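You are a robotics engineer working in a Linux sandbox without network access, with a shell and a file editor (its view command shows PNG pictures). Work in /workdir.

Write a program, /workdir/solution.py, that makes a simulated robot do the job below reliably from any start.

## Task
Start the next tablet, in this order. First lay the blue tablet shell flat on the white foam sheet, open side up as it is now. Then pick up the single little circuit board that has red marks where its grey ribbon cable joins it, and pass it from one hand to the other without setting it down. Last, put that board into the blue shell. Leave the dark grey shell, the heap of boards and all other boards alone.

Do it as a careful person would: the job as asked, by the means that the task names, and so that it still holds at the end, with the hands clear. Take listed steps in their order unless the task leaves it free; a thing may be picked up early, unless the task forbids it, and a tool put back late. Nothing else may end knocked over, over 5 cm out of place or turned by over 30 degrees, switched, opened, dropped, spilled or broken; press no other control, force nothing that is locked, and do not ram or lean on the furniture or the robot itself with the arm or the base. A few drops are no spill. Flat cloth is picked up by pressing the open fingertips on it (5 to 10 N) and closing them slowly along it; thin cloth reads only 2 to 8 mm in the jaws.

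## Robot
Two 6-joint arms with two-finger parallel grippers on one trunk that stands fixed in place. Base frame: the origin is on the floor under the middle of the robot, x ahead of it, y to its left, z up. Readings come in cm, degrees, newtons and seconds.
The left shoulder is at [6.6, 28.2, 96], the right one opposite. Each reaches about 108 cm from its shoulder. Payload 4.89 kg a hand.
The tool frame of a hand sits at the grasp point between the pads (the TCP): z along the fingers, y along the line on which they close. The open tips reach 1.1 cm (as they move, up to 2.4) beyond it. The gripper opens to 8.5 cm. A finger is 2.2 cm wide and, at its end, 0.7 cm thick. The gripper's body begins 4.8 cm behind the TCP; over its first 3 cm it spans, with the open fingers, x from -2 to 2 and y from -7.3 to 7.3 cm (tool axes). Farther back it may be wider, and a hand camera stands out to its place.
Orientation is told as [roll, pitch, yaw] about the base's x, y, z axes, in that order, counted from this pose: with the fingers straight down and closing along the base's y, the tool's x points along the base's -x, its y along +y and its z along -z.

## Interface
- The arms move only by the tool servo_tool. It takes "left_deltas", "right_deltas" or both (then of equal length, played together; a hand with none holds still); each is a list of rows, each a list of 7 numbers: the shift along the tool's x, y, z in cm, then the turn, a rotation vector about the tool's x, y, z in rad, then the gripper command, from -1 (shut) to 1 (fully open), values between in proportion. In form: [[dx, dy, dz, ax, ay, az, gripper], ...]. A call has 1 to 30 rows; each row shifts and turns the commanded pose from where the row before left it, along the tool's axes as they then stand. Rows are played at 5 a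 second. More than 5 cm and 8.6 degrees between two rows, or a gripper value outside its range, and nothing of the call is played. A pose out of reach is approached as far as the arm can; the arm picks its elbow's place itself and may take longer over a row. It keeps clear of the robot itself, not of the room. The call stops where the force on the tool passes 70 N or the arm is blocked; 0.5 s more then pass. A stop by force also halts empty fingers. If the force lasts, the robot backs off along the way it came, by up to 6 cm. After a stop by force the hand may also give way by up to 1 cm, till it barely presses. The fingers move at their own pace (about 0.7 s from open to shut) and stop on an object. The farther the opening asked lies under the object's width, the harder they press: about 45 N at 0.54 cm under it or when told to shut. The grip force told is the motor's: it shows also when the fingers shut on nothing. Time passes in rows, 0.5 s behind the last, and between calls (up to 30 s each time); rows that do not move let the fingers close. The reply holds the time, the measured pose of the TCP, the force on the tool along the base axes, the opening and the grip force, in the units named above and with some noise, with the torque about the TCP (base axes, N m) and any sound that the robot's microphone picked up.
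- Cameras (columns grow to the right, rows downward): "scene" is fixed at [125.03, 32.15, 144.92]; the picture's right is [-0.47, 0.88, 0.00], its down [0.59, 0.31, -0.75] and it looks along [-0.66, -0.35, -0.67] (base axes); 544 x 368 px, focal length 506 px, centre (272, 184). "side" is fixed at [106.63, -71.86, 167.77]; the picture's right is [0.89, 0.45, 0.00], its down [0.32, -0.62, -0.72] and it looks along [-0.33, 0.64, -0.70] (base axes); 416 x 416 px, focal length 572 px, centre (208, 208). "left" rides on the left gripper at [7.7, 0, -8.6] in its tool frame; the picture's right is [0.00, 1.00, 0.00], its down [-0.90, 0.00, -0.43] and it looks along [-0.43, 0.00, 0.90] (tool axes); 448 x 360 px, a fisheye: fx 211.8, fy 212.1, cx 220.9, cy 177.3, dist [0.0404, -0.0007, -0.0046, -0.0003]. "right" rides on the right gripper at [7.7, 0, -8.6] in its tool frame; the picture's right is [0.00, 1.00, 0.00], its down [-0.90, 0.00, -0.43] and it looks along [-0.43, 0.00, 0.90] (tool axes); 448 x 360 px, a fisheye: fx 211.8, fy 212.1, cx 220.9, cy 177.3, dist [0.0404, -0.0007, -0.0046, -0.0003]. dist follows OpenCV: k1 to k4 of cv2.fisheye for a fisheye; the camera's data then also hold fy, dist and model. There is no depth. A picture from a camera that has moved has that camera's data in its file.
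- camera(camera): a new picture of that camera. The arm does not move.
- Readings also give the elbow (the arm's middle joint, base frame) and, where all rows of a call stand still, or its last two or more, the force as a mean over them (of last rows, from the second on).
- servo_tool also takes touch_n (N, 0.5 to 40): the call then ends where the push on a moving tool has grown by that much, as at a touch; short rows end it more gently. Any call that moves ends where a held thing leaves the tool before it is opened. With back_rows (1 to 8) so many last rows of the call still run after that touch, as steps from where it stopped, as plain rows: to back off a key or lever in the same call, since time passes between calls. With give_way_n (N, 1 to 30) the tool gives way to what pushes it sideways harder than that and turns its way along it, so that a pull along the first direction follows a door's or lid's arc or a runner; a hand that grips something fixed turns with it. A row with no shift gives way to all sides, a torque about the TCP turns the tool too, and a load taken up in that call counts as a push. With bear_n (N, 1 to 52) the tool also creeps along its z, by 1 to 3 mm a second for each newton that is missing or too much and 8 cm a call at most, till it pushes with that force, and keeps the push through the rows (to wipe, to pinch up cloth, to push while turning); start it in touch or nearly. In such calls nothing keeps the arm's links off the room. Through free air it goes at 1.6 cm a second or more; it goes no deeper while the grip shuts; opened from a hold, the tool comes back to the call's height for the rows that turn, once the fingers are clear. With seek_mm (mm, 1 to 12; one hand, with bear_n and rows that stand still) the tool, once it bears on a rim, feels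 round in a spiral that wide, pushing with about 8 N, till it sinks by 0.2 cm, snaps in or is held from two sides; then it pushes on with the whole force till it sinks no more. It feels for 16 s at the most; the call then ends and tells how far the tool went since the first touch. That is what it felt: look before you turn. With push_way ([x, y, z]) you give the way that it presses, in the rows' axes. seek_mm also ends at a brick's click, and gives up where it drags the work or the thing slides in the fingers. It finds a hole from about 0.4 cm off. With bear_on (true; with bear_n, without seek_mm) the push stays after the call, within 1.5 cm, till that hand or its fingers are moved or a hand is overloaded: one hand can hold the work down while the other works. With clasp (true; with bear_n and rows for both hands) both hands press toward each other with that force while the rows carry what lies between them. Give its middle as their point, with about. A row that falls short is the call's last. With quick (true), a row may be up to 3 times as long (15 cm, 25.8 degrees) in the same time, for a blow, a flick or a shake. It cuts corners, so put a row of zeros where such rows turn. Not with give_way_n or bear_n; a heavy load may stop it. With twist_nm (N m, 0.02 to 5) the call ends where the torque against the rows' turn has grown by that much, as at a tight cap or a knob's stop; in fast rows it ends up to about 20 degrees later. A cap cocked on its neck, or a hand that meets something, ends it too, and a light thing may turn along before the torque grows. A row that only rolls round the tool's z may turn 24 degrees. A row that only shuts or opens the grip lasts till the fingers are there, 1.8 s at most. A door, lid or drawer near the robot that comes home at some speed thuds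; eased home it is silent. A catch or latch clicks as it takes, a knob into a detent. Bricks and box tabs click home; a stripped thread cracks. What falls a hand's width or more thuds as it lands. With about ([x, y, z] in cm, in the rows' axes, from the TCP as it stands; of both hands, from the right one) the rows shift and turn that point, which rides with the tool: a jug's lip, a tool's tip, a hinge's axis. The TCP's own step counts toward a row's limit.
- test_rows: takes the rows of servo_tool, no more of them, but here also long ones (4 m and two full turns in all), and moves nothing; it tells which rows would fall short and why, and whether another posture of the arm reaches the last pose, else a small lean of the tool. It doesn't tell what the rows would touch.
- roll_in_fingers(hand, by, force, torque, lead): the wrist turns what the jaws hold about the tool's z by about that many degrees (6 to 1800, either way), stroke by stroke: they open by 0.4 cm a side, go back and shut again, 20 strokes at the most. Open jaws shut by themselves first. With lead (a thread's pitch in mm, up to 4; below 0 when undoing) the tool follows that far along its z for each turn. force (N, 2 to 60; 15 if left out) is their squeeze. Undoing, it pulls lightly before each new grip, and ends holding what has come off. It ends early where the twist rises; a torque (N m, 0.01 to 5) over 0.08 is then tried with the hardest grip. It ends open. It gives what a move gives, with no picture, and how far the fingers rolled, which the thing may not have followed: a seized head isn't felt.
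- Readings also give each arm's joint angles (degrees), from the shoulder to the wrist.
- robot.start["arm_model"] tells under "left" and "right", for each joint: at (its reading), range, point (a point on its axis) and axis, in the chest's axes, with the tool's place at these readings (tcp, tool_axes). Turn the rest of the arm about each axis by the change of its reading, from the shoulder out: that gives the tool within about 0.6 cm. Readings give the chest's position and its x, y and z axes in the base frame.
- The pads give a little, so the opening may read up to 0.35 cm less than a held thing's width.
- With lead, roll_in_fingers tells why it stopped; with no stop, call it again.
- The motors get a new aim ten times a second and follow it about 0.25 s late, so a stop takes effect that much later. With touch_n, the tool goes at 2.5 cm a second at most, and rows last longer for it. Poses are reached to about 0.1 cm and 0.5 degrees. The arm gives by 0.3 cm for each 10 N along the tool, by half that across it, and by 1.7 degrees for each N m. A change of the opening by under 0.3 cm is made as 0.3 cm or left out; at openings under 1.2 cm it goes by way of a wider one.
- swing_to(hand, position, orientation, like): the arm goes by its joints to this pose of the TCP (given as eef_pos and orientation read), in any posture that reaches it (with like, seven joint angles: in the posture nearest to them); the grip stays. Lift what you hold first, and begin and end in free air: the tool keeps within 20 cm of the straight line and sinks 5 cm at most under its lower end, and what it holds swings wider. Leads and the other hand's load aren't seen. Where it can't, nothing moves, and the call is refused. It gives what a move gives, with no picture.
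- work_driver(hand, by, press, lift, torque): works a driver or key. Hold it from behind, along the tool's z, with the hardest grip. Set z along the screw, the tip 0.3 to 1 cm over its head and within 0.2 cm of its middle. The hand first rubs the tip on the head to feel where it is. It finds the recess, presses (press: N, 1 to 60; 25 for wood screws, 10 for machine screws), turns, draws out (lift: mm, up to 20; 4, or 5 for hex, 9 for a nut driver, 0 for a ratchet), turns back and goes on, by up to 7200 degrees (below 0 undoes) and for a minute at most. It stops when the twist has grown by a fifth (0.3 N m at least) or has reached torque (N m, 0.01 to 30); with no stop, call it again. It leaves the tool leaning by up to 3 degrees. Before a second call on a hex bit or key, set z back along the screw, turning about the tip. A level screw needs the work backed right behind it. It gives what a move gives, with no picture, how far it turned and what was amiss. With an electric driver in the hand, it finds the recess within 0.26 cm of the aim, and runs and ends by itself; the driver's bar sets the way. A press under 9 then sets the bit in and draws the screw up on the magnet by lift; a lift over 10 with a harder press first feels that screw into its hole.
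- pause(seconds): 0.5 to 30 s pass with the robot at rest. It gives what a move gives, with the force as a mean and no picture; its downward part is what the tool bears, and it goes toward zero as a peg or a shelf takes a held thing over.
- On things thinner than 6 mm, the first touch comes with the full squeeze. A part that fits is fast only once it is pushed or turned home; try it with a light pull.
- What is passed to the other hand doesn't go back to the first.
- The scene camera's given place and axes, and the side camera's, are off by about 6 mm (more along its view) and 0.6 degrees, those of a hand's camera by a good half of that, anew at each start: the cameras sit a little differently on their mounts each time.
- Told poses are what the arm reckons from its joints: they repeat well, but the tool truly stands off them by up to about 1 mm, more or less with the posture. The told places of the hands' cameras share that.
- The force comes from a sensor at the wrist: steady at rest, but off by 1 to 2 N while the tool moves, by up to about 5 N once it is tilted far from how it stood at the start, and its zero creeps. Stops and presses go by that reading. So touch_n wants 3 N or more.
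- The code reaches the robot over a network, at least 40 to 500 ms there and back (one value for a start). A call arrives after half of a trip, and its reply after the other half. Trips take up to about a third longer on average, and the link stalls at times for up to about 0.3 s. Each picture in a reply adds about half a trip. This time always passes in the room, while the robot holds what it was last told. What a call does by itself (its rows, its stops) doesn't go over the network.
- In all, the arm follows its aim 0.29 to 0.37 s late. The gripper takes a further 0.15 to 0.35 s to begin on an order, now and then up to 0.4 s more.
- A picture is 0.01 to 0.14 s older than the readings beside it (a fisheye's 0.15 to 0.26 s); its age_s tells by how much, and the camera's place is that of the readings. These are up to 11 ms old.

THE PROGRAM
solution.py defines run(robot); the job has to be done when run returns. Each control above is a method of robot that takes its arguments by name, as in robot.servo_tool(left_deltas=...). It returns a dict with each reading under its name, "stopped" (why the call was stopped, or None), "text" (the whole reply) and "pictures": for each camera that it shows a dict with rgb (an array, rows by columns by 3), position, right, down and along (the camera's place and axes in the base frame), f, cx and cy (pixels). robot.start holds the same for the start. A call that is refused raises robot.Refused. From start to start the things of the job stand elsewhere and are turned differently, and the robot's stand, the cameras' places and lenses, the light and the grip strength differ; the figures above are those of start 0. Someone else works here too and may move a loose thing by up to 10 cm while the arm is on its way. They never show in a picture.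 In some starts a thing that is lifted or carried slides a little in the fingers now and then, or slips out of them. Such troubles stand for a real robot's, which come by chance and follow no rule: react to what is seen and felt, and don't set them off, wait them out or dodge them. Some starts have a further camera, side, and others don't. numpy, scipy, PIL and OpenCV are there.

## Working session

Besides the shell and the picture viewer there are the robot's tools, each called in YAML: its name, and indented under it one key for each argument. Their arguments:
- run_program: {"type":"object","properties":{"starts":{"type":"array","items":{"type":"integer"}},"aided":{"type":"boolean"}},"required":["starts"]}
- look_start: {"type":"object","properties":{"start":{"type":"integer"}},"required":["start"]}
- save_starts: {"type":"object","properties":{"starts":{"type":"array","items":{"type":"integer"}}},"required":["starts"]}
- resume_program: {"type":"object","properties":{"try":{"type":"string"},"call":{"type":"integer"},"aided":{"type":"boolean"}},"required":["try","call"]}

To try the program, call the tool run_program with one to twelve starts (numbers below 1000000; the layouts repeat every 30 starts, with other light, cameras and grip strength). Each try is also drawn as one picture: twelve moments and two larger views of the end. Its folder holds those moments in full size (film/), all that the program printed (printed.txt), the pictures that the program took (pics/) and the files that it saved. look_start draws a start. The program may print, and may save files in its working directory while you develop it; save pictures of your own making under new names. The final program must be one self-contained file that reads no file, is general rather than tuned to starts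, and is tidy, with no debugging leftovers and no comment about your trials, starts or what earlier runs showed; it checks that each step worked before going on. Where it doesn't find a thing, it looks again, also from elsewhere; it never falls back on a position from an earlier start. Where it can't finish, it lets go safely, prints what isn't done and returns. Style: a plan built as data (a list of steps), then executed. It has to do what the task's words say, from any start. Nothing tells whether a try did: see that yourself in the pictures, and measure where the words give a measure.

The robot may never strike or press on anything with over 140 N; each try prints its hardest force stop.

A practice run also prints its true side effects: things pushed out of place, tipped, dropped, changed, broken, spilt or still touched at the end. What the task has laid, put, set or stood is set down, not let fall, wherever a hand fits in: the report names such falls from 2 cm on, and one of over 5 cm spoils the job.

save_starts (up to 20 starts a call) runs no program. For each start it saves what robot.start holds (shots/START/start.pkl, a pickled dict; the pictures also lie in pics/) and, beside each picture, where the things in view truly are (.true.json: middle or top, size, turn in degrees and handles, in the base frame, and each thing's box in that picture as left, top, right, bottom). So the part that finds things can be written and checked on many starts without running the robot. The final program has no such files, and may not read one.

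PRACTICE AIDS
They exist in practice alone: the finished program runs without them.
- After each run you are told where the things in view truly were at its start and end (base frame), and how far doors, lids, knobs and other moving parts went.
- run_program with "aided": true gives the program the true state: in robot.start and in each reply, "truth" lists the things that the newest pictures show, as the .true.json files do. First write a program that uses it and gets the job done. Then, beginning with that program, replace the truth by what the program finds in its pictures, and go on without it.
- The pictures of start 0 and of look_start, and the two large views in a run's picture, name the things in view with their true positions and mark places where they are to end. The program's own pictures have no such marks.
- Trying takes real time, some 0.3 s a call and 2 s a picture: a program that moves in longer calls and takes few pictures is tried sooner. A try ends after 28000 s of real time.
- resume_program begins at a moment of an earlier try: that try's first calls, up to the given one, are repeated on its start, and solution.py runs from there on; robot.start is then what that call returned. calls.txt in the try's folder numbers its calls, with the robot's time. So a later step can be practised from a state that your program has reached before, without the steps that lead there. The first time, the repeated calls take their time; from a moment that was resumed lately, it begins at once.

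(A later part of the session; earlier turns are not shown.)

```bash
cd /workdir && ls && wc -l src/*.py && cat src/a_geometry.py && cat build.sh
```

```text
build.sh
dev
mont.py
pics
runs
shots
solution.py
src
start0
v
  145 src/a_geometry.py
  255 src/b_vision.py
  166 src/c_planner.py
  123 src/d_arms.py
  422 src/e_job.py
 1111 total
"""Start the next tablet: shell onto the foam, board from hand to hand, board into the shell.

Lengths are in cm, angles in degrees, poses are 4x4 matrices in the base frame.
"""
from collections import namedtuple
from operator import attrgetter

import cv2
import numpy as np
from scipy import ndimage, sparse
from scipy.sparse.csgraph import dijkstra
from scipy.spatial.transform import Rotation

# ---------------------------------------------------------------- geometry

BENCH_Z = 76.0
DOWN = np.diag([-1.0, 1.0, -1.0, 1.0])


class Setback(Exception):
    """A step did not come out as it should."""


def pose(x=0.0, y=0.0, z=0.0, yaw=0.0, pitch=0.0, roll=0.0):
    """A pose, or an array of poses if the arguments are arrays."""
    values = np.stack(np.broadcast_arrays(x, y, z, roll, pitch, yaw), -1).astype(float)
    flat = values.reshape(-1, 6)
    result = np.tile(np.eye(4), (len(flat), 1, 1))
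    result[:, :3, :3] = Rotation.from_euler("xyz", flat[:, 3:], degrees=True).as_matrix()
    result[:, :3, 3] = flat[:, :3]
    return result.reshape(values.shape[:-1] + (4, 4))


def place_of(frame):
    return frame[..., :3, 3]


def yaw_of(frame):
    return np.degrees(np.arctan2(frame[..., 1, 0], frame[..., 0, 0]))


def tilt_of(frame):
    return np.degrees(np.arccos(np.clip(frame[..., 2, 2], -1, 1)))


def wrap(angle, period=360):
    return (angle + period / 2) % period - period / 2


def between(first, second):
    """The second pose as seen from the first."""
    return np.linalg.inv(first) @ second


def apply(frame, points):
    """Points (n x 3) given in a frame, or in each of many frames, in base coordinates."""
    return np.asarray(points, float) @ np.swapaxes(frame[..., :3, :3], -1, -2) + frame[..., None, :3, 3]


def difference(first, second):
    """Distance and angle from one pose to another."""
    step = between(first, second)
    return np.linalg.norm(place_of(step)), np.degrees(Rotation.from_matrix(step[:3, :3]).magnitude())


def blend(first, second, share):
    step = between(first, second)
    part = pose(*(share * place_of(step)))
    part[:3, :3] = Rotation.from_rotvec(share * Rotation.from_matrix(step[:3, :3]).as_rotvec()).as_matrix()
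    return first @ part


def raised(frame, height):
    return pose(z=height) @ frame


def box_distance(points, low, high):
    """Distance of points from a box along the axes; negative inside."""
    excess = np.maximum(np.asarray(low) - points, points - np.asarray(high))
    return np.linalg.norm(np.maximum(excess, 0), axis=-1) + np.minimum(excess.max(-1), 0)


# ---------------------------------------------------------------- the arms' reach and room

SIDE = {"left": 1, "right": -1}
ARM_BASE = np.array([6.0, 42.0, 96.0])
WRIST_TO_TCP, WRIST_LINK, WRIST_OFFSET = 24.2, 10.0, 13.4
MAX_SPAN, MAX_SPIN = 80.5, 172.0
HAND_CAMERA = np.array([7.7, 0.0, -8.6])
HAND_BALLS = np.array([[7.7, 0, -8.6, 2.2], [-4.8, 0, -9.0, 2.6], [0, 4.5, -6.0, 2.4], [0, -4.5, -6.0, 2.4],
                       [0, 0, -10.0, 4.2], [0, 0, -17.0, 4.5]])
JOINT_RADIUS = 5.5
Posture = namedtuple("Posture", "span heading spin joints")


def tip_reach(opening):
    """How far the fingertips stand beyond the TCP; they swing on an arc as they close."""
    link = 5.715
    return 2.4 - link + np.sqrt(link ** 2 - (opening / 2 - 0.6) ** 2)


def posture(hand, tool):
    """The arm's stretch, heading, last joint and wrist joints' places for tool poses."""
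    side = SIDE[hand]
    base = ARM_BASE * [1, side, 1]
    wrist = place_of(tool) - WRIST_TO_TCP * tool[..., :3, 2]
    x, y = wrist[..., 0] - base[0], wrist[..., 1] - base[1]
    heading = np.arctan2(y, x) + side * np.arcsin(np.minimum(WRIST_OFFSET / np.hypot(x, y), 1))
    across = np.stack([-np.sin(heading), np.cos(heading), np.zeros_like(heading)], -1)
    link = np.cross(tool[..., :3, 2], across)
    link /= np.linalg.norm(link, axis=-1, keepdims=True)
    inner = wrist - WRIST_LINK * link
    outer = inner + side * WRIST_OFFSET * across
    spin = np.arctan2(-(link * tool[..., :3, 1]).sum(-1), -(link * tool[..., :3, 0]).sum(-1))
    return Posture(np.linalg.norm(outer - base, axis=-1), np.degrees(heading), np.degrees(spin),
                   np.stack([wrist, inner, outer], -2))


def leeway(hand, tool, obstacles=()):
    """The least of the arm's reserves in reach, wrist turn and room; negative if a pose is unfit."""
    arm = posture(hand, tool)
    centres = np.concatenate([apply(tool, HAND_BALLS[:, :3]), arm.joints], -2)
    radii = np.append(HAND_BALLS[:, 3], [JOINT_RADIUS] * 3)
    reserves = [MAX_SPAN - arm.span, (MAX_SPIN - np.abs(arm.spin)) / 5,
                (centres[..., 2] - radii).min(-1) - BENCH_Z - 2.5]
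    reserves += [(box_distance(centres, low, high) - radii).min(-1) for low, high in obstacles]
    return np.min(reserves, axis=0)


def sweep(hand, start, end, count):
    """Poses on a straight way from start to end, turning the way that the wrist's range allows."""
    def split(tool):
        axis = np.cross([0, 0, -1], tool[:3, 2])
        lean = axis / np.sinc(np.arccos(np.clip(-tool[2, 2], -1, 1)) / np.pi)
        yaw = yaw_of(Rotation.from_rotvec(-lean).as_matrix() @ (tool @ DOWN)[:3, :3])
        arm = posture(hand, tool)
        unwound = arm.heading + arm.spin
        return np.concatenate([place_of(tool), [unwound + wrap(yaw - unwound)], lean])

    values = np.linspace(split(start), split(end), count + 1)[1:]
    poses = pose(*values[:, :4].T) @ DOWN
    poses[:, :3, :3] = Rotation.from_rotvec(values[:, 4:]).as_matrix() @ poses[:, :3, :3]
    return poses


#!/bin/sh
# build.sh [dev]
cd /workdir; cat src/[a-e]_*.py > solution.py; [ "$1" = dev ] && cat dev/harness.py >> solution.py; python3 -c "import solution"; wc -l solution.py
```

```bash
cd /workdir && cat src/b_vision.py
```

```text
# ---------------------------------------------------------------- what the things look like

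def blueness(rgb):
    return np.clip(np.log((rgb[..., 2] + 8) / (rgb[..., 1] + 8)), -0.2, 0.7)


def greenness(rgb):
    return np.log((rgb[..., 1] + 8) / (rgb[..., 0] + 8))


def whiteness(rgb):
    return np.log(rgb.min(-1) + 30)


def brightness(rgb):
    return np.log(rgb.mean(-1) + 30)


def redness(rgb):
    return np.log((rgb[..., 0] + 8) / (rgb[..., 1:].max(-1) + 8))


def grid(low, high, step):
    """Points of the plane z = 0, indexed [x, y]."""
    x, y = np.meshgrid(*(np.arange(a, b + step / 2, step) for a, b in zip(low, high)), indexing="ij")
    return np.stack([x, y, np.zeros_like(x)], -1)


def patch(points, x, y):
    return box_distance(points[..., :2], (x[0], y[0]), (x[1], y[1])) <= 0


def disc(points, centre, radius):
    return np.linalg.norm(points[..., :2] - centre, axis=-1) <= radius


FOAM_HALF, FOAM_SKEW = np.array([14.25, 9.35]), np.array([[1.0, 0.025], [0.112, 1.0]])
SHELL_HALF = np.array([7.3, 11.8])
BOARD_HALF = np.array([1.3, 2.2])
RIBBON_TIP = 14.5


def foam_distance(points):
    """Distance from the slightly skew outline of the foam, in its own frame; negative inside."""
    return box_distance(points[..., :2] @ FOAM_SKEW, -FOAM_HALF, FOAM_HALF)


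def draw_foam(points):
    """A white sheet, long along x."""
    edge = foam_distance(points)
    return edge < 0, edge < 1.5


def draw_foam_border(points):
    """What still shows of the sheet when the shell lies on it."""
    edge = foam_distance(points)
    return edge < 0, np.abs(edge) < 1.0


def draw_shell(points):
    """Blue, long along y, with a grey plate in the middle and a grey end toward -y."""
    edge = box_distance(points[..., :2], 0.8 - SHELL_HALF, SHELL_HALF - 0.8) - 0.8
    grey = (patch(points, (-6.1, 3.35), (-7.1, 6.55)) | patch(points, (-6.6, 2.1), (-11.4, -7.4))
            | patch(points, (2.1, 7.0), (-11.4, -8.7)) | patch(points, (2.1, 3.35), (-7.9, -7.4)))
    return np.where(grey, 0.35, edge < 0), edge < 1.5


def draw_board(points):
    """A dark board with bright parts, long along y; its ribbon leaves toward +x."""
    parts = [((-1.22, 0.1), (-2.12, -1.48)), ((0.28, 1.15), (-2.12, -1.58)), ((-1.27, -0.62), (-0.4, 0.4)),
             ((-0.15, 0.55), (-0.75, 0.72)), ((-1.22, -0.24), (1.5, 2.12)), ((0.52, 1.15), (1.55, 2.12))]
    rings = [(-0.85, 1.15), (-0.85, -1.15), (0.08, 1.83)]
    ribbon = patch(points, (1.3, 4.0), (-0.4, 0.4))
    bright = np.any([patch(points, *part) for part in parts] + [disc(points, ring, 0.28) for ring in rings], 0)
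    values = bright + 0.5 * patch(points, (0.85, 1.1), (-0.6, 0.6)) + 0.9 * ribbon
    weights = np.where(patch(points, (-1.3, 1.3), (-2.2, 2.2)), 1, 0.3 * patch(points, (-1.8, 4.0), (-2.7, 2.7)))
    return values, weights


def draw_board_face(points):
    """The board alone, for when anything may lie behind it."""
    return draw_board(points)[0], patch(points, (-1.3, 1.3), (-2.2, 2.2))


def draw_marks(points):
    """The red line across the board where its ribbon joins it."""
    line = np.interp(points[..., 1], (-1.5, -0.9, 0.3, 1.6), (0.3, 0.8, 0.62, 1.0))
    return (np.abs(points[..., 0] - line) < 0.15) & (np.abs(points[..., 1]) < 1.5), patch(points, (-1.2, 1.2), (-2, 2))


class Pattern:
    """The look of a flat thing in one picture feature, on a grid in the thing's own frame."""

    def __init__(self, draw, feature, radius, step, contrast):
        self.feature, self.step, self.contrast = feature, step, contrast
        self.points = grid((-radius, -radius), (radius, radius), step)
        fine = [draw(self.points + shift) for shift in grid((-step / 3,) * 2, (step / 3,) * 2, step / 3).reshape(-1, 3)]
        self.values, self.weights = np.mean(np.array(fine, np.float32), 0)


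FOAM = Pattern(draw_foam, whiteness, 20.0, 0.25, 0.25)
FOAM_BORDER = Pattern(draw_foam_border, whiteness, 20.0, 0.25, 0.25)
SHELL = Pattern(draw_shell, blueness, 15.5, 0.25, 0.06)
BOARD = Pattern(draw_board, brightness, 5.0, 0.1, 0.1)
BOARD_FACE = Pattern(draw_board_face, brightness, 2.5, 0.1, 0.1)
MARKS = Pattern(draw_marks, redness, 2.5, 0.1, 0.03)
FOAM_Z, SHELL_Z = BENCH_Z + 0.05, BENCH_Z + 0.35
BOARD_ON_SPONGE_Z, BOARD_THICKNESS = BENCH_Z + 3.5, 0.3


# ---------------------------------------------------------------- finding them in pictures

class View:
    """A picture. One from a hand's camera also knows the fingers and the mount's error in tool axes."""

    def __init__(self, picture, tool=None, opening=None, mount=None):
        self.lens, self.tool, self.opening, self.mount = picture, tool, opening, mount
        self.rgb = np.asarray(picture["rgb"], np.float32)
        self.axes = np.column_stack([picture[name] for name in ("right", "down", "along")])
        self.features = {}

    def origin(self):
        return np.asarray(self.lens["position"]) + (0 if self.tool is None else self.tool[:3, :3] @ self.mount)

    def pixels(self, points):
        x, y, z = ((points - self.origin()) @ self.axes).T
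        lens = self.lens
        if lens.get("model") == "fisheye":
            radius = np.hypot(x, y) + 1e-9
            angle = np.arctan2(radius, z)
            scale = angle * np.polyval([*lens["dist"][::-1], 1], angle ** 2) / radius
        else:
            scale = 1 / np.maximum(z, 1e-3)
        return np.array([lens["cy"] + lens.get("fy", lens["f"]) * y * scale, lens["cx"] + lens["f"] * x * scale])

    def sample(self, feature, points):
        if feature not in self.features:
            self.features[feature] = feature(self.rgb)
        return ndimage.map_coordinates(self.features[feature], self.pixels(points), order=1, mode="nearest")

    def sees(self, points):
        """Which points lie in the picture and not behind the camera's own gripper."""
        rows, columns = self.pixels(points)
        height, width = self.rgb.shape[:2]
        seen = (rows > 1) & (rows < height - 2) & (columns > 1) & (columns < width - 2)
        if self.tool is None:
            return seen
        seen &= np.hypot(rows - self.lens["cy"], columns - self.lens["cx"]) < 0.51 * width
        eye = HAND_CAMERA + self.mount
        rays = apply(np.linalg.inv(self.tool), points) - eye
        rays[:, 1] = np.abs(rays[:, 1] + eye[1])
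        eye[1] = 0
        inner, tip = self.opening / 2, tip_reach(self.opening)
        for low, high in [((-1.4, inner - 0.1, -6), (1.4, inner + 1.3, tip + 0.3)),
                          ((-2.0, inner - 0.1, -9), (2.0, inner + 3.6, tip - 4.0)),
                          ((-2.2, min(inner, 2.0) - 0.1, -12), (2.2, 8, tip - 6.8)),
                          ((-3.5, -1, -12), (3.5, 4.5, -6.2))]:
            shares = np.sort([(low - eye) / (rays + 1e-9), (high - eye) / (rays + 1e-9)], 0)
            seen &= shares[0].max(-1) > np.minimum(shares[1].min(-1), 1)
        return seen


def top_views(views, feature, points):
    """A feature of each view laid out on a grid of points; NaN where the view does not show them."""
    flat = points.reshape(-1, 3)
    layers = [np.where(view.sees(flat), view.sample(feature, flat), np.nan) for view in views]
    return np.ma.masked_invalid(np.reshape(layers, (len(views),) + points.shape[:2]))


def search(pattern, views, low, high, z, count=1, coarse=2):
    """The poses in a level rectangle where the views, taken together, look most like the pattern."""
    step = coarse * pattern.step
    border = len(pattern.values) // 2 * pattern.step
    points = grid(np.subtract(low, border), np.add(high, border), step) + [0, 0, z]
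    merged = np.ma.median(top_views(views, pattern.feature, points), 0)
    if not merged.count():
        return []
    image = ndimage.gaussian_filter(merged.filled(np.ma.median(merged)), 0.6).astype(np.float32)
    yaws = np.arange(0, 360, 6)
    smooth = ndimage.gaussian_filter(pattern.values, 0.7 * coarse)
    scores = []
    for yaw in yaws:
        values, weights = (ndimage.rotate(layer, yaw, reshape=False, order=1)[::coarse, ::coarse]
                           for layer in (smooth, pattern.weights))
        weights = weights / weights.sum()
        values = values - (weights * values).sum()
        mean, square, product = (cv2.matchTemplate(a, b, cv2.TM_CCORR) for a, b in
                                 ((image, weights), (image ** 2, weights), (image, weights * values)))
        spread = np.maximum(square - mean ** 2, 0) + pattern.contrast ** 2
        scores.append(product / np.sqrt(spread * (weights * values ** 2).sum()))
    best, turn = np.max(scores, 0), np.argmax(scores, 0)
    peaks = np.argwhere(best == ndimage.maximum_filter(best, int(border / step)))
    peaks = sorted(map(tuple, peaks), key=lambda peak: -best[peak])[:count]
    return [pose(*(np.asarray(low) + step * np.array(peak)), z, yaws[turn[peak]]) for peak in peaks]


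Sighting = namedtuple("Sighting", "pose score seen")
score_of = attrgetter("score")
LYING = (3.0, 3.0, 0, 15.0, 0, 0)


def mismatch(pattern, view, frame, weights, blur):
    """The difference of picture and pattern, both blurred, freed of shading and brought to unit contrast."""
    used = weights > 0
    picture = np.zeros_like(weights)
    picture[used] = view.sample(pattern.feature, apply(frame, pattern.points[used]))
    cover = cv2.GaussianBlur(weights, (0, 0), blur)[used]
    share = weights[used] / weights.sum()
    ramps = pattern.points[used] + [0, 0, 1]
    layers = []
    for layer, floor in ((picture, pattern.contrast / 3), (pattern.values, 0.02)):
        layer = cv2.GaussianBlur(layer * weights, (0, 0), blur)[used] / cover
        layer = layer - ramps @ np.linalg.solve(ramps.T * share @ ramps, ramps.T @ (share * layer))
        layers.append(layer / np.sqrt(share @ layer ** 2 + floor ** 2))
    return layers[0] - layers[1], share @ (layers[0] * layers[1])


def fit(pattern, views, guess, freedom=LYING, mount=None, blurs=(3.0, 1.5)):
    """Move the pattern from a guess till it matches the views best.

    freedom tells how far each of x, y, z, yaw, pitch and roll may be expected to change, in the
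    thing's own frame. A camera mount that is given is adjusted along, in place.
    """
    spreads = np.append(freedom, [0 if mount is None else 0.5] * 3)
    free = np.flatnonzero(spreads)
    steps = np.array([0.02] * 3 + [0.3] * 3 + [0.02] * 3)
    state = np.append(np.zeros(6), np.zeros(3) if mount is None else mount)

    def compare(values, shown, blur):
        if mount is not None:
            mount[:] = values[6:]
        results = [mismatch(pattern, view, guess @ pose(*values[:6]), weights, blur) for view, weights in shown]
        return np.concatenate([result[0] for result in results]), [result[1] for result in results]

    for blur in blurs:
        points = apply(guess @ pose(*state[:6]), pattern.points.reshape(-1, 3))
        shown = [(view, pattern.weights * view.sees(points).reshape(pattern.weights.shape)) for view in views]
        shown = [(view, weights) for view, weights in shown if weights.sum() > 0.2 * pattern.weights.sum()]
        if not shown:
            return Sighting(guess, 0.0, 0.0)
        weight = np.concatenate([weights[weights > 0] for _, weights in shown]) / blur ** 2
        for _ in range(8):
            error = compare(state, shown, blur)[0]
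            slopes = np.array([(compare(state + steps * np.eye(9)[i], shown, blur)[0] - error) / steps[i] for i in free])
            trusted = slopes * weight / (1 + (error / 0.7) ** 2)
            prior = 1 / spreads[free] ** 2
            change = np.linalg.solve(trusted @ slopes.T + np.diag(prior), trusted @ error + prior * state[free])
            state[free] -= change
            if np.all(np.abs(change) < steps[free] / 2):
                break
    scores = compare(state, shown, blurs[-1])[1]
    seen = [weights.sum() / pattern.weights.sum() for _, weights in shown]
    return Sighting(guess @ pose(*state[:6]), np.average(scores, weights=seen), max(seen))
```

```bash
cd /workdir && cat src/c_planner.py src/d_arms.py
```

```text
# ---------------------------------------------------------------- the shell's way to the foam

WORK_AREA = (50.0, -35.0), (120.0, 45.0)
BENCH_DEPTH = 37.0
SHELL_FLOOR = 0.1
SHELL_OUTLINE = np.array([(x, y, 0) for x in np.linspace(-1, 1, 11) * SHELL_HALF[0]
                          for y in np.linspace(-1, 1, 17) * SHELL_HALF[1]
                          if abs(x) == SHELL_HALF[0] or abs(y) == SHELL_HALF[1]])
# Stretches of the shell's wall that are free of bosses: x, y, the wall's direction, and how little they are liked.
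WALL_SPOTS = [(7.2, -2.8, 90, 0), (7.2, -5.5, 90, 4), (-7.2, 1.0, 90, 6), (-7.2, 3.2, 90, 4),
              (0.0, -11.7, 0, 10), (4.0, -11.7, 0, 14), (0.0, 11.7, 0, 30)]
Pinch = namedtuple("Pinch", "hand spot tool cost")
Leg = namedtuple("Leg", "pinch path")


def fingers_on(point, yaw, lean, opening):
    """The tool pose whose lowest fingertip corners flank a point; it leans across the closing line."""
    corner = pose(1.1 * np.sign(lean), 0, tip_reach(opening))
    return pose(*point, yaw, -lean) @ DOWN @ np.linalg.inv(corner)


PINCHES = [Pinch(hand, spot, fingers_on((x, y, BENCH_Z + SHELL_FLOOR - SHELL_Z), along + flip, lean, 2.0),
                 20 + dislike + abs(lean) ** 2 / 40)
           for hand in SIDE for spot, (x, y, along, dislike) in enumerate(WALL_SPOTS)
           for flip in (0, 180) for lean in (0, -12, 12, -24, 24)]


def shell_poses(states):
    return pose(states[..., 0], states[..., 1], SHELL_Z, states[..., 2])


class Bench:
    """Where the bench is free, as the pictures show it."""

    STEP = 0.5

    def __init__(self, views, foam, shell, board):
        self.foam, self.board = foam, board
        points = grid(*WORK_AREA, self.STEP) + [0, 0, BENCH_Z]
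        in_foam, in_shell, in_board = (apply(np.linalg.inv(frame), points) for frame in (foam, shell, board))
        on_foam = foam_distance(in_foam)
        on_shell = box_distance(in_shell[..., :2], -SHELL_HALF, SHELL_HALF)
        # Glare moves with the viewpoint, so it is enough that one view shows the bench's green.
        green = top_views(views, greenness, points).max(0)
        blue = np.ma.median(top_views(views, blueness, points), 0)
        white = np.ma.median(green[(on_foam < -1) & (on_shell > 1)])
        bare = ((green > white + 0.2) & (blue < np.ma.median(blue) + 0.25)).filled(False)
        self.edge = points[np.argmax(bare.mean(1) > 0.35), 0, 0]
        free = (bare | (on_foam < 1.5) | (on_shell < 1.5) | (points[..., 0] < self.edge + 2)
                | (self.ribbon_distance(points) < 2))
        clutter = ndimage.binary_opening(~free, iterations=2)
        if board[2, 3] > BENCH_Z + 2:
            clutter |= patch(in_board, (-4.5, 4.5), (-3, 3))
        clutter[:, [0, -1]] = clutter[-1] = True
        self.clutter = self.STEP * (ndimage.distance_transform_edt(~clutter) - ndimage.distance_transform_edt(clutter))

    def clutter_distance(self, points):
        cells = np.moveaxis((points[..., :2] - WORK_AREA[0]) / self.STEP, -1, 0)
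        return ndimage.map_coordinates(self.clutter, cells, order=1, mode="nearest")

    def ribbon_distance(self, points):
        return box_distance(apply(np.linalg.inv(self.board), points)[..., :2], (0, -0.5), (RIBBON_TIP, 0.5))

    def foam_distance(self, points):
        return foam_distance(apply(np.linalg.inv(self.foam), points))

    def gaps(self, shells):
        """How far the shell, in each of these poses, is from clutter, from the ribbon and from the foam."""
        outline = apply(shells, SHELL_OUTLINE)
        return [measure(outline).min(-1) for measure in (self.clutter_distance, self.ribbon_distance, self.foam_distance)]

    def effort(self, shells):
        """The cost of moving the shell through these poses."""
        clutter, ribbon, foam = self.gaps(shells)
        under_ribbon = np.clip(3 - ribbon, 0, 1)
        return (1 + 2 * np.maximum(3 - clutter, 0) ** 2 + 2 * np.maximum(self.edge + 7 - shells[..., 0, 3], 0) ** 2
                + under_ribbon * (2 + 15 * np.clip(2.5 - foam, 0, 4)))

    def can_hold(self, pinch, shells, obstacles):
        spot = apply(shells, [[*WALL_SPOTS[pinch.spot][:2], 0]])[..., 0, :]
        return ((leeway(pinch.hand, shells @ pinch.tool, obstacles) > 0.8)
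                & (self.clutter_distance(spot) > 2) & (self.ribbon_distance(spot) > 3))

    def pinch_cost(self, pinch, shells):
        """Fingers have to land on the bench; on the foam they would drag it along."""
        spot = apply(shells, [[*WALL_SPOTS[pinch.spot][:2], 0]])[..., 0, :]
        depth = spot[..., 0] - self.edge
        return np.where(depth > 3.5, pinch.cost + 100 * (depth > BENCH_DEPTH - 2) + 300 * (self.foam_distance(spot) < 0.7), np.inf)


def plan_leg(bench, shell, obstacles, mishaps):
    """The first carry of the cheapest series of carries that gets the shell onto the foam.

    The search runs over a lattice of shell poses, with one layer for each pinch and one for the shell at rest.
    """
    pitch = np.array([2.0, 2.0, 15.0])
    now = np.array([*place_of(shell)[:2], yaw_of(shell)])
    low = np.array([min(bench.edge + 4, now[0]), min(bench.foam[1, 3] - 4, now[1])])
    high = np.array([max(bench.foam[0, 3], now[0]) + 5, max(bench.foam[1, 3] + 32, now[1] + 5)])
    start = np.append(np.ceil((now[:2] - low) / pitch[:2]), 0).astype(int)
    shape = (*((high - low) // pitch[:2] + 2).astype(int), 24)
    states = now + pitch * (np.moveaxis(np.indices(shape), 0, -1) - start)
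    start, goals = tuple(start), []
    for turn in (90, -90):
        goal = np.array([*place_of(bench.foam)[:2], yaw_of(bench.foam) + turn])
        cell = tuple(np.round((goal - now) / pitch + start).astype(int) % shape)
        cell = cell if cell != start else (cell[0] + 1, *cell[1:])
        states[cell] = goal
        goals.append(cell)

    shells = shell_poses(states)
    effort = bench.effort(shells)
    clutter, ribbon, foam = bench.gaps(shells)
    passable = effort < 60 + effort[start]
    restful = (clutter > 3) & (ribbon > 4) & (foam > 2.5) & (states[..., 0] > bench.edge + 11)
    restful &= states[..., 0] < bench.edge + BENCH_DEPTH - 6
    restful[start] = True
    cells = np.arange(effort.size).reshape(shape)
    links = []
    for layer, pinch in enumerate(PINCHES, 1):
        held = np.zeros(shape, bool)
        held[passable] = bench.can_hold(pinch, shells[passable], obstacles)
        nodes = cells + layer * cells.size
        for axis in range(3):
            both = held & np.roll(held, -1, axis)
            if axis < 2:
                np.moveaxis(both, axis, 0)[-1] = False
            links.append((nodes[both], np.roll(nodes, -1, axis)[both], (effort + np.roll(effort, -1, axis))[both] / 2))
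        cost = np.full(shape, np.inf)
        cost[held & restful] = bench.pinch_cost(pinch, shells[held & restful]) + 25 * mishaps.count(pinch.spot)
        for goal in goals:
            cost[goal] = pinch.cost if held[goal] else np.inf
        links.append((nodes[cost < np.inf], cells[cost < np.inf], cost[cost < np.inf]))

    first, second, costs = map(np.concatenate, zip(*links))
    graph = sparse.csr_matrix((costs, (first, second)), shape=((len(PINCHES) + 1) * cells.size,) * 2)
    total, onward, _ = dijkstra(graph, directed=False, indices=[cells[goal] for goal in goals],
                                return_predecessors=True, min_only=True)
    if not np.isfinite(total[cells[start]]):
        raise Setback("no way for the shell to the foam")
    nodes = [onward[cells[start]]]
    while onward[nodes[-1]] >= cells.size:
        nodes.append(onward[nodes[-1]])
    pinch = PINCHES[nodes[0] // cells.size - 1]
    path = states.reshape(-1, 3)[np.array(nodes) % cells.size]
    path[:, 2] = np.degrees(np.unwrap(np.radians(path[:, 2])))
    return Leg(pinch, straighten(bench, pinch, path, obstacles))


def straighten(bench, pinch, path, obstacles):
    """Pull a path taut wherever that does not make it worse."""
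    for turn in range(80 if len(path) > 3 else 0):
        inner = np.arange(1 + turn % 2, len(path) - 1, 2)
        taut = (path[inner - 1] + path[inner + 1]) / 2
        better = bench.effort(shell_poses(taut)) <= np.maximum(bench.effort(shell_poses(path[inner])), 1.2)
        better &= bench.can_hold(pinch, shell_poses(taut), obstacles)
        path[inner[better]] = taut[better]
    return path


def equipment(foam):
    """Boxes around the station's tall fixtures, the tray stack and the control desk, measured from the foam."""
    origin = [*place_of(foam)[:2], BENCH_Z]
    return [np.add(box, origin) for box in (((-46, -75, 0), (-2, -33.7, 21)), ((-14, 42, 0), (30, 90, 14)))]


# ---------------------------------------------------------------- moving and looking

WIDE_OPEN, SHUT = 8.5, 0.0
TRAVEL_Z = BENCH_Z + 11
PARKED = {"left": pose(50, 38, 106) @ DOWN, "right": pose(50, -26, 106) @ DOWN}
OTHER = {"left": "right", "right": "left"}
TOUCH_N = 4


class Arms:
    """The robot's two arms and its cameras."""

    def __init__(self, robot):
        self.robot, self.readings = robot, robot.start
        self.asked = {hand: WIDE_OPEN for hand in SIDE}
        self.mounts = {hand: np.zeros(3) for hand in SIDE}
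        self.fixed_cameras = [name for name in robot.start["pictures"] if name not in SIDE]
        self.obstacles = []

    def tool(self, hand):
        roll, pitch, yaw = self.readings[hand + "_orientation"]
        return pose(*self.readings[hand + "_eef_pos"], yaw, pitch, roll) @ DOWN

    def opening(self, hand):
        return self.readings[hand + "_opening"]

    def fits(self, hand, tools):
        return np.min(leeway(hand, np.asarray(tools), self.obstacles)) >= 0

    def look(self, camera):
        picture = self.robot.camera(camera=camera)["pictures"][camera]
        if camera not in SIDE:
            return View(picture)
        return View(picture, self.tool(camera), self.opening(camera), self.mounts[camera])

    def play(self, hand, rows, **options):
        """Play rows. True if they ended at a touch that was asked for; any other stop is a setback."""
        for first in range(0, len(rows), 30):
            self.readings = self.robot.servo_tool(**{hand + "_deltas": rows[first:first + 30]}, **options)
            stopped = self.readings["stopped"]
            if stopped and "touch_n" in options and "as was asked" in stopped:
                return True
            if stopped:
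                raise Setback(f"the {hand} arm stopped: {stopped}")
        return False

    def row(self, hand, step=np.eye(4)):
        turn = Rotation.from_matrix(step[:3, :3]).as_rotvec()
        return [float(value) for value in (*place_of(step), *turn, 2 * self.asked[hand] / WIDE_OPEN - 1)]

    def follow(self, hand, poses, pace=2.0, **options):
        """Move through the poses by at most pace cm a row, and come to rest."""
        way = [self.tool(hand)]
        for target in poses:
            start = way[-1]
            distance, angle = difference(start, target)
            count = int(np.ceil(max(distance / pace, angle / min(2 + 3 * pace, 8)) - 0.02))
            way += [blend(start, target, (index + 1) / count) for index in range(count)]
        rows = [self.row(hand, between(*pair)) for pair in zip(way, way[1:])]
        return self.play(hand, rows + [self.row(hand)], **options)

    def creep(self, hand, target, pace=0.5):
        """Move slowly where nothing should be met."""
        if self.follow(hand, [target], pace, touch_n=2 * TOUCH_N):
            raise Setback(f"the {hand} hand met something")

    def feel_down(self, hand, depth):
        """Sink till the tool touches. True if it did so within the depth."""
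        return self.follow(hand, [raised(self.tool(hand), -depth)], 0.15, touch_n=TOUCH_N)

    def rise(self, hand, height, pace=1.0):
        self.follow(hand, [raised(self.tool(hand), height)], pace)

    def grip(self, hand, opening):
        self.asked[hand] = opening
        self.play(hand, [self.row(hand)] * 4)
        return self.opening(hand)

    def travel(self, hand, target, opening=None):
        """Take an empty hand to a pose in free air, over whatever lies on the bench."""
        start = self.tool(hand)
        distance, angle = difference(start, target)
        if distance < 0.5 and angle < 2 and opening in (None, self.asked[hand]):
            return
        ways = []
        for level in (TRAVEL_Z, TRAVEL_Z + 9, TRAVEL_Z + 18):
            first, last = (raised(tool, max(level - tool[2, 3], 0)) for tool in (start, target))
            ends = np.array([first, last])
            count = int(max(difference(*ends)[0] / 3.5, np.ptp(posture(hand, ends).spin) / 7, angle / 7)) + 1
            ways.append([first, *sweep(hand, first, last, count), target])
        way = max(ways, key=lambda poses: min(np.min(leeway(hand, np.array(poses), self.obstacles)), -0.5))
        if way[0][2, 3] > start[2, 3] + 1:
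            self.follow(hand, way[:1])
        self.asked[hand] = self.asked[hand] if opening is None else opening
        self.follow(hand, way[1:], 4.0)
        distance, angle = difference(self.tool(hand), target)
        if distance > 1.5 or angle > 5:
            raise Setback(f"the {hand} arm did not get where it was sent")

    def park(self, hand):
        self.travel(hand, PARKED[hand], WIDE_OPEN)

    def viewpoint(self, hand, point, distance, spin, slant=0):
        """A tool pose from which the hand's camera sees a point, or None.

        spin turns the hand from the arm's direction; slant is the angle from straight ahead toward the fingers.
        """
        heading = np.degrees(np.arctan2(point[1] - SIDE[hand] * ARM_BASE[1], point[0] - ARM_BASE[0]))
        target = pose(*HAND_CAMERA) @ pose(pitch=-slant) @ pose(z=distance) @ pose(pitch=slant)
        for lean in range(0, 45, 5):
            tool = pose(*point, heading, -lean) @ pose(yaw=spin) @ DOWN @ np.linalg.inv(target)
            if self.fits(hand, tool):
                return tool
        return None

    def look_at(self, hand, point, distance, spin, slant=0):
        tool = self.viewpoint(hand, point, distance, spin, slant)
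        if tool is None:
            raise Setback(f"the {hand} hand cannot look there")
        self.travel(hand, tool, WIDE_OPEN)
        return self.look(hand)
```

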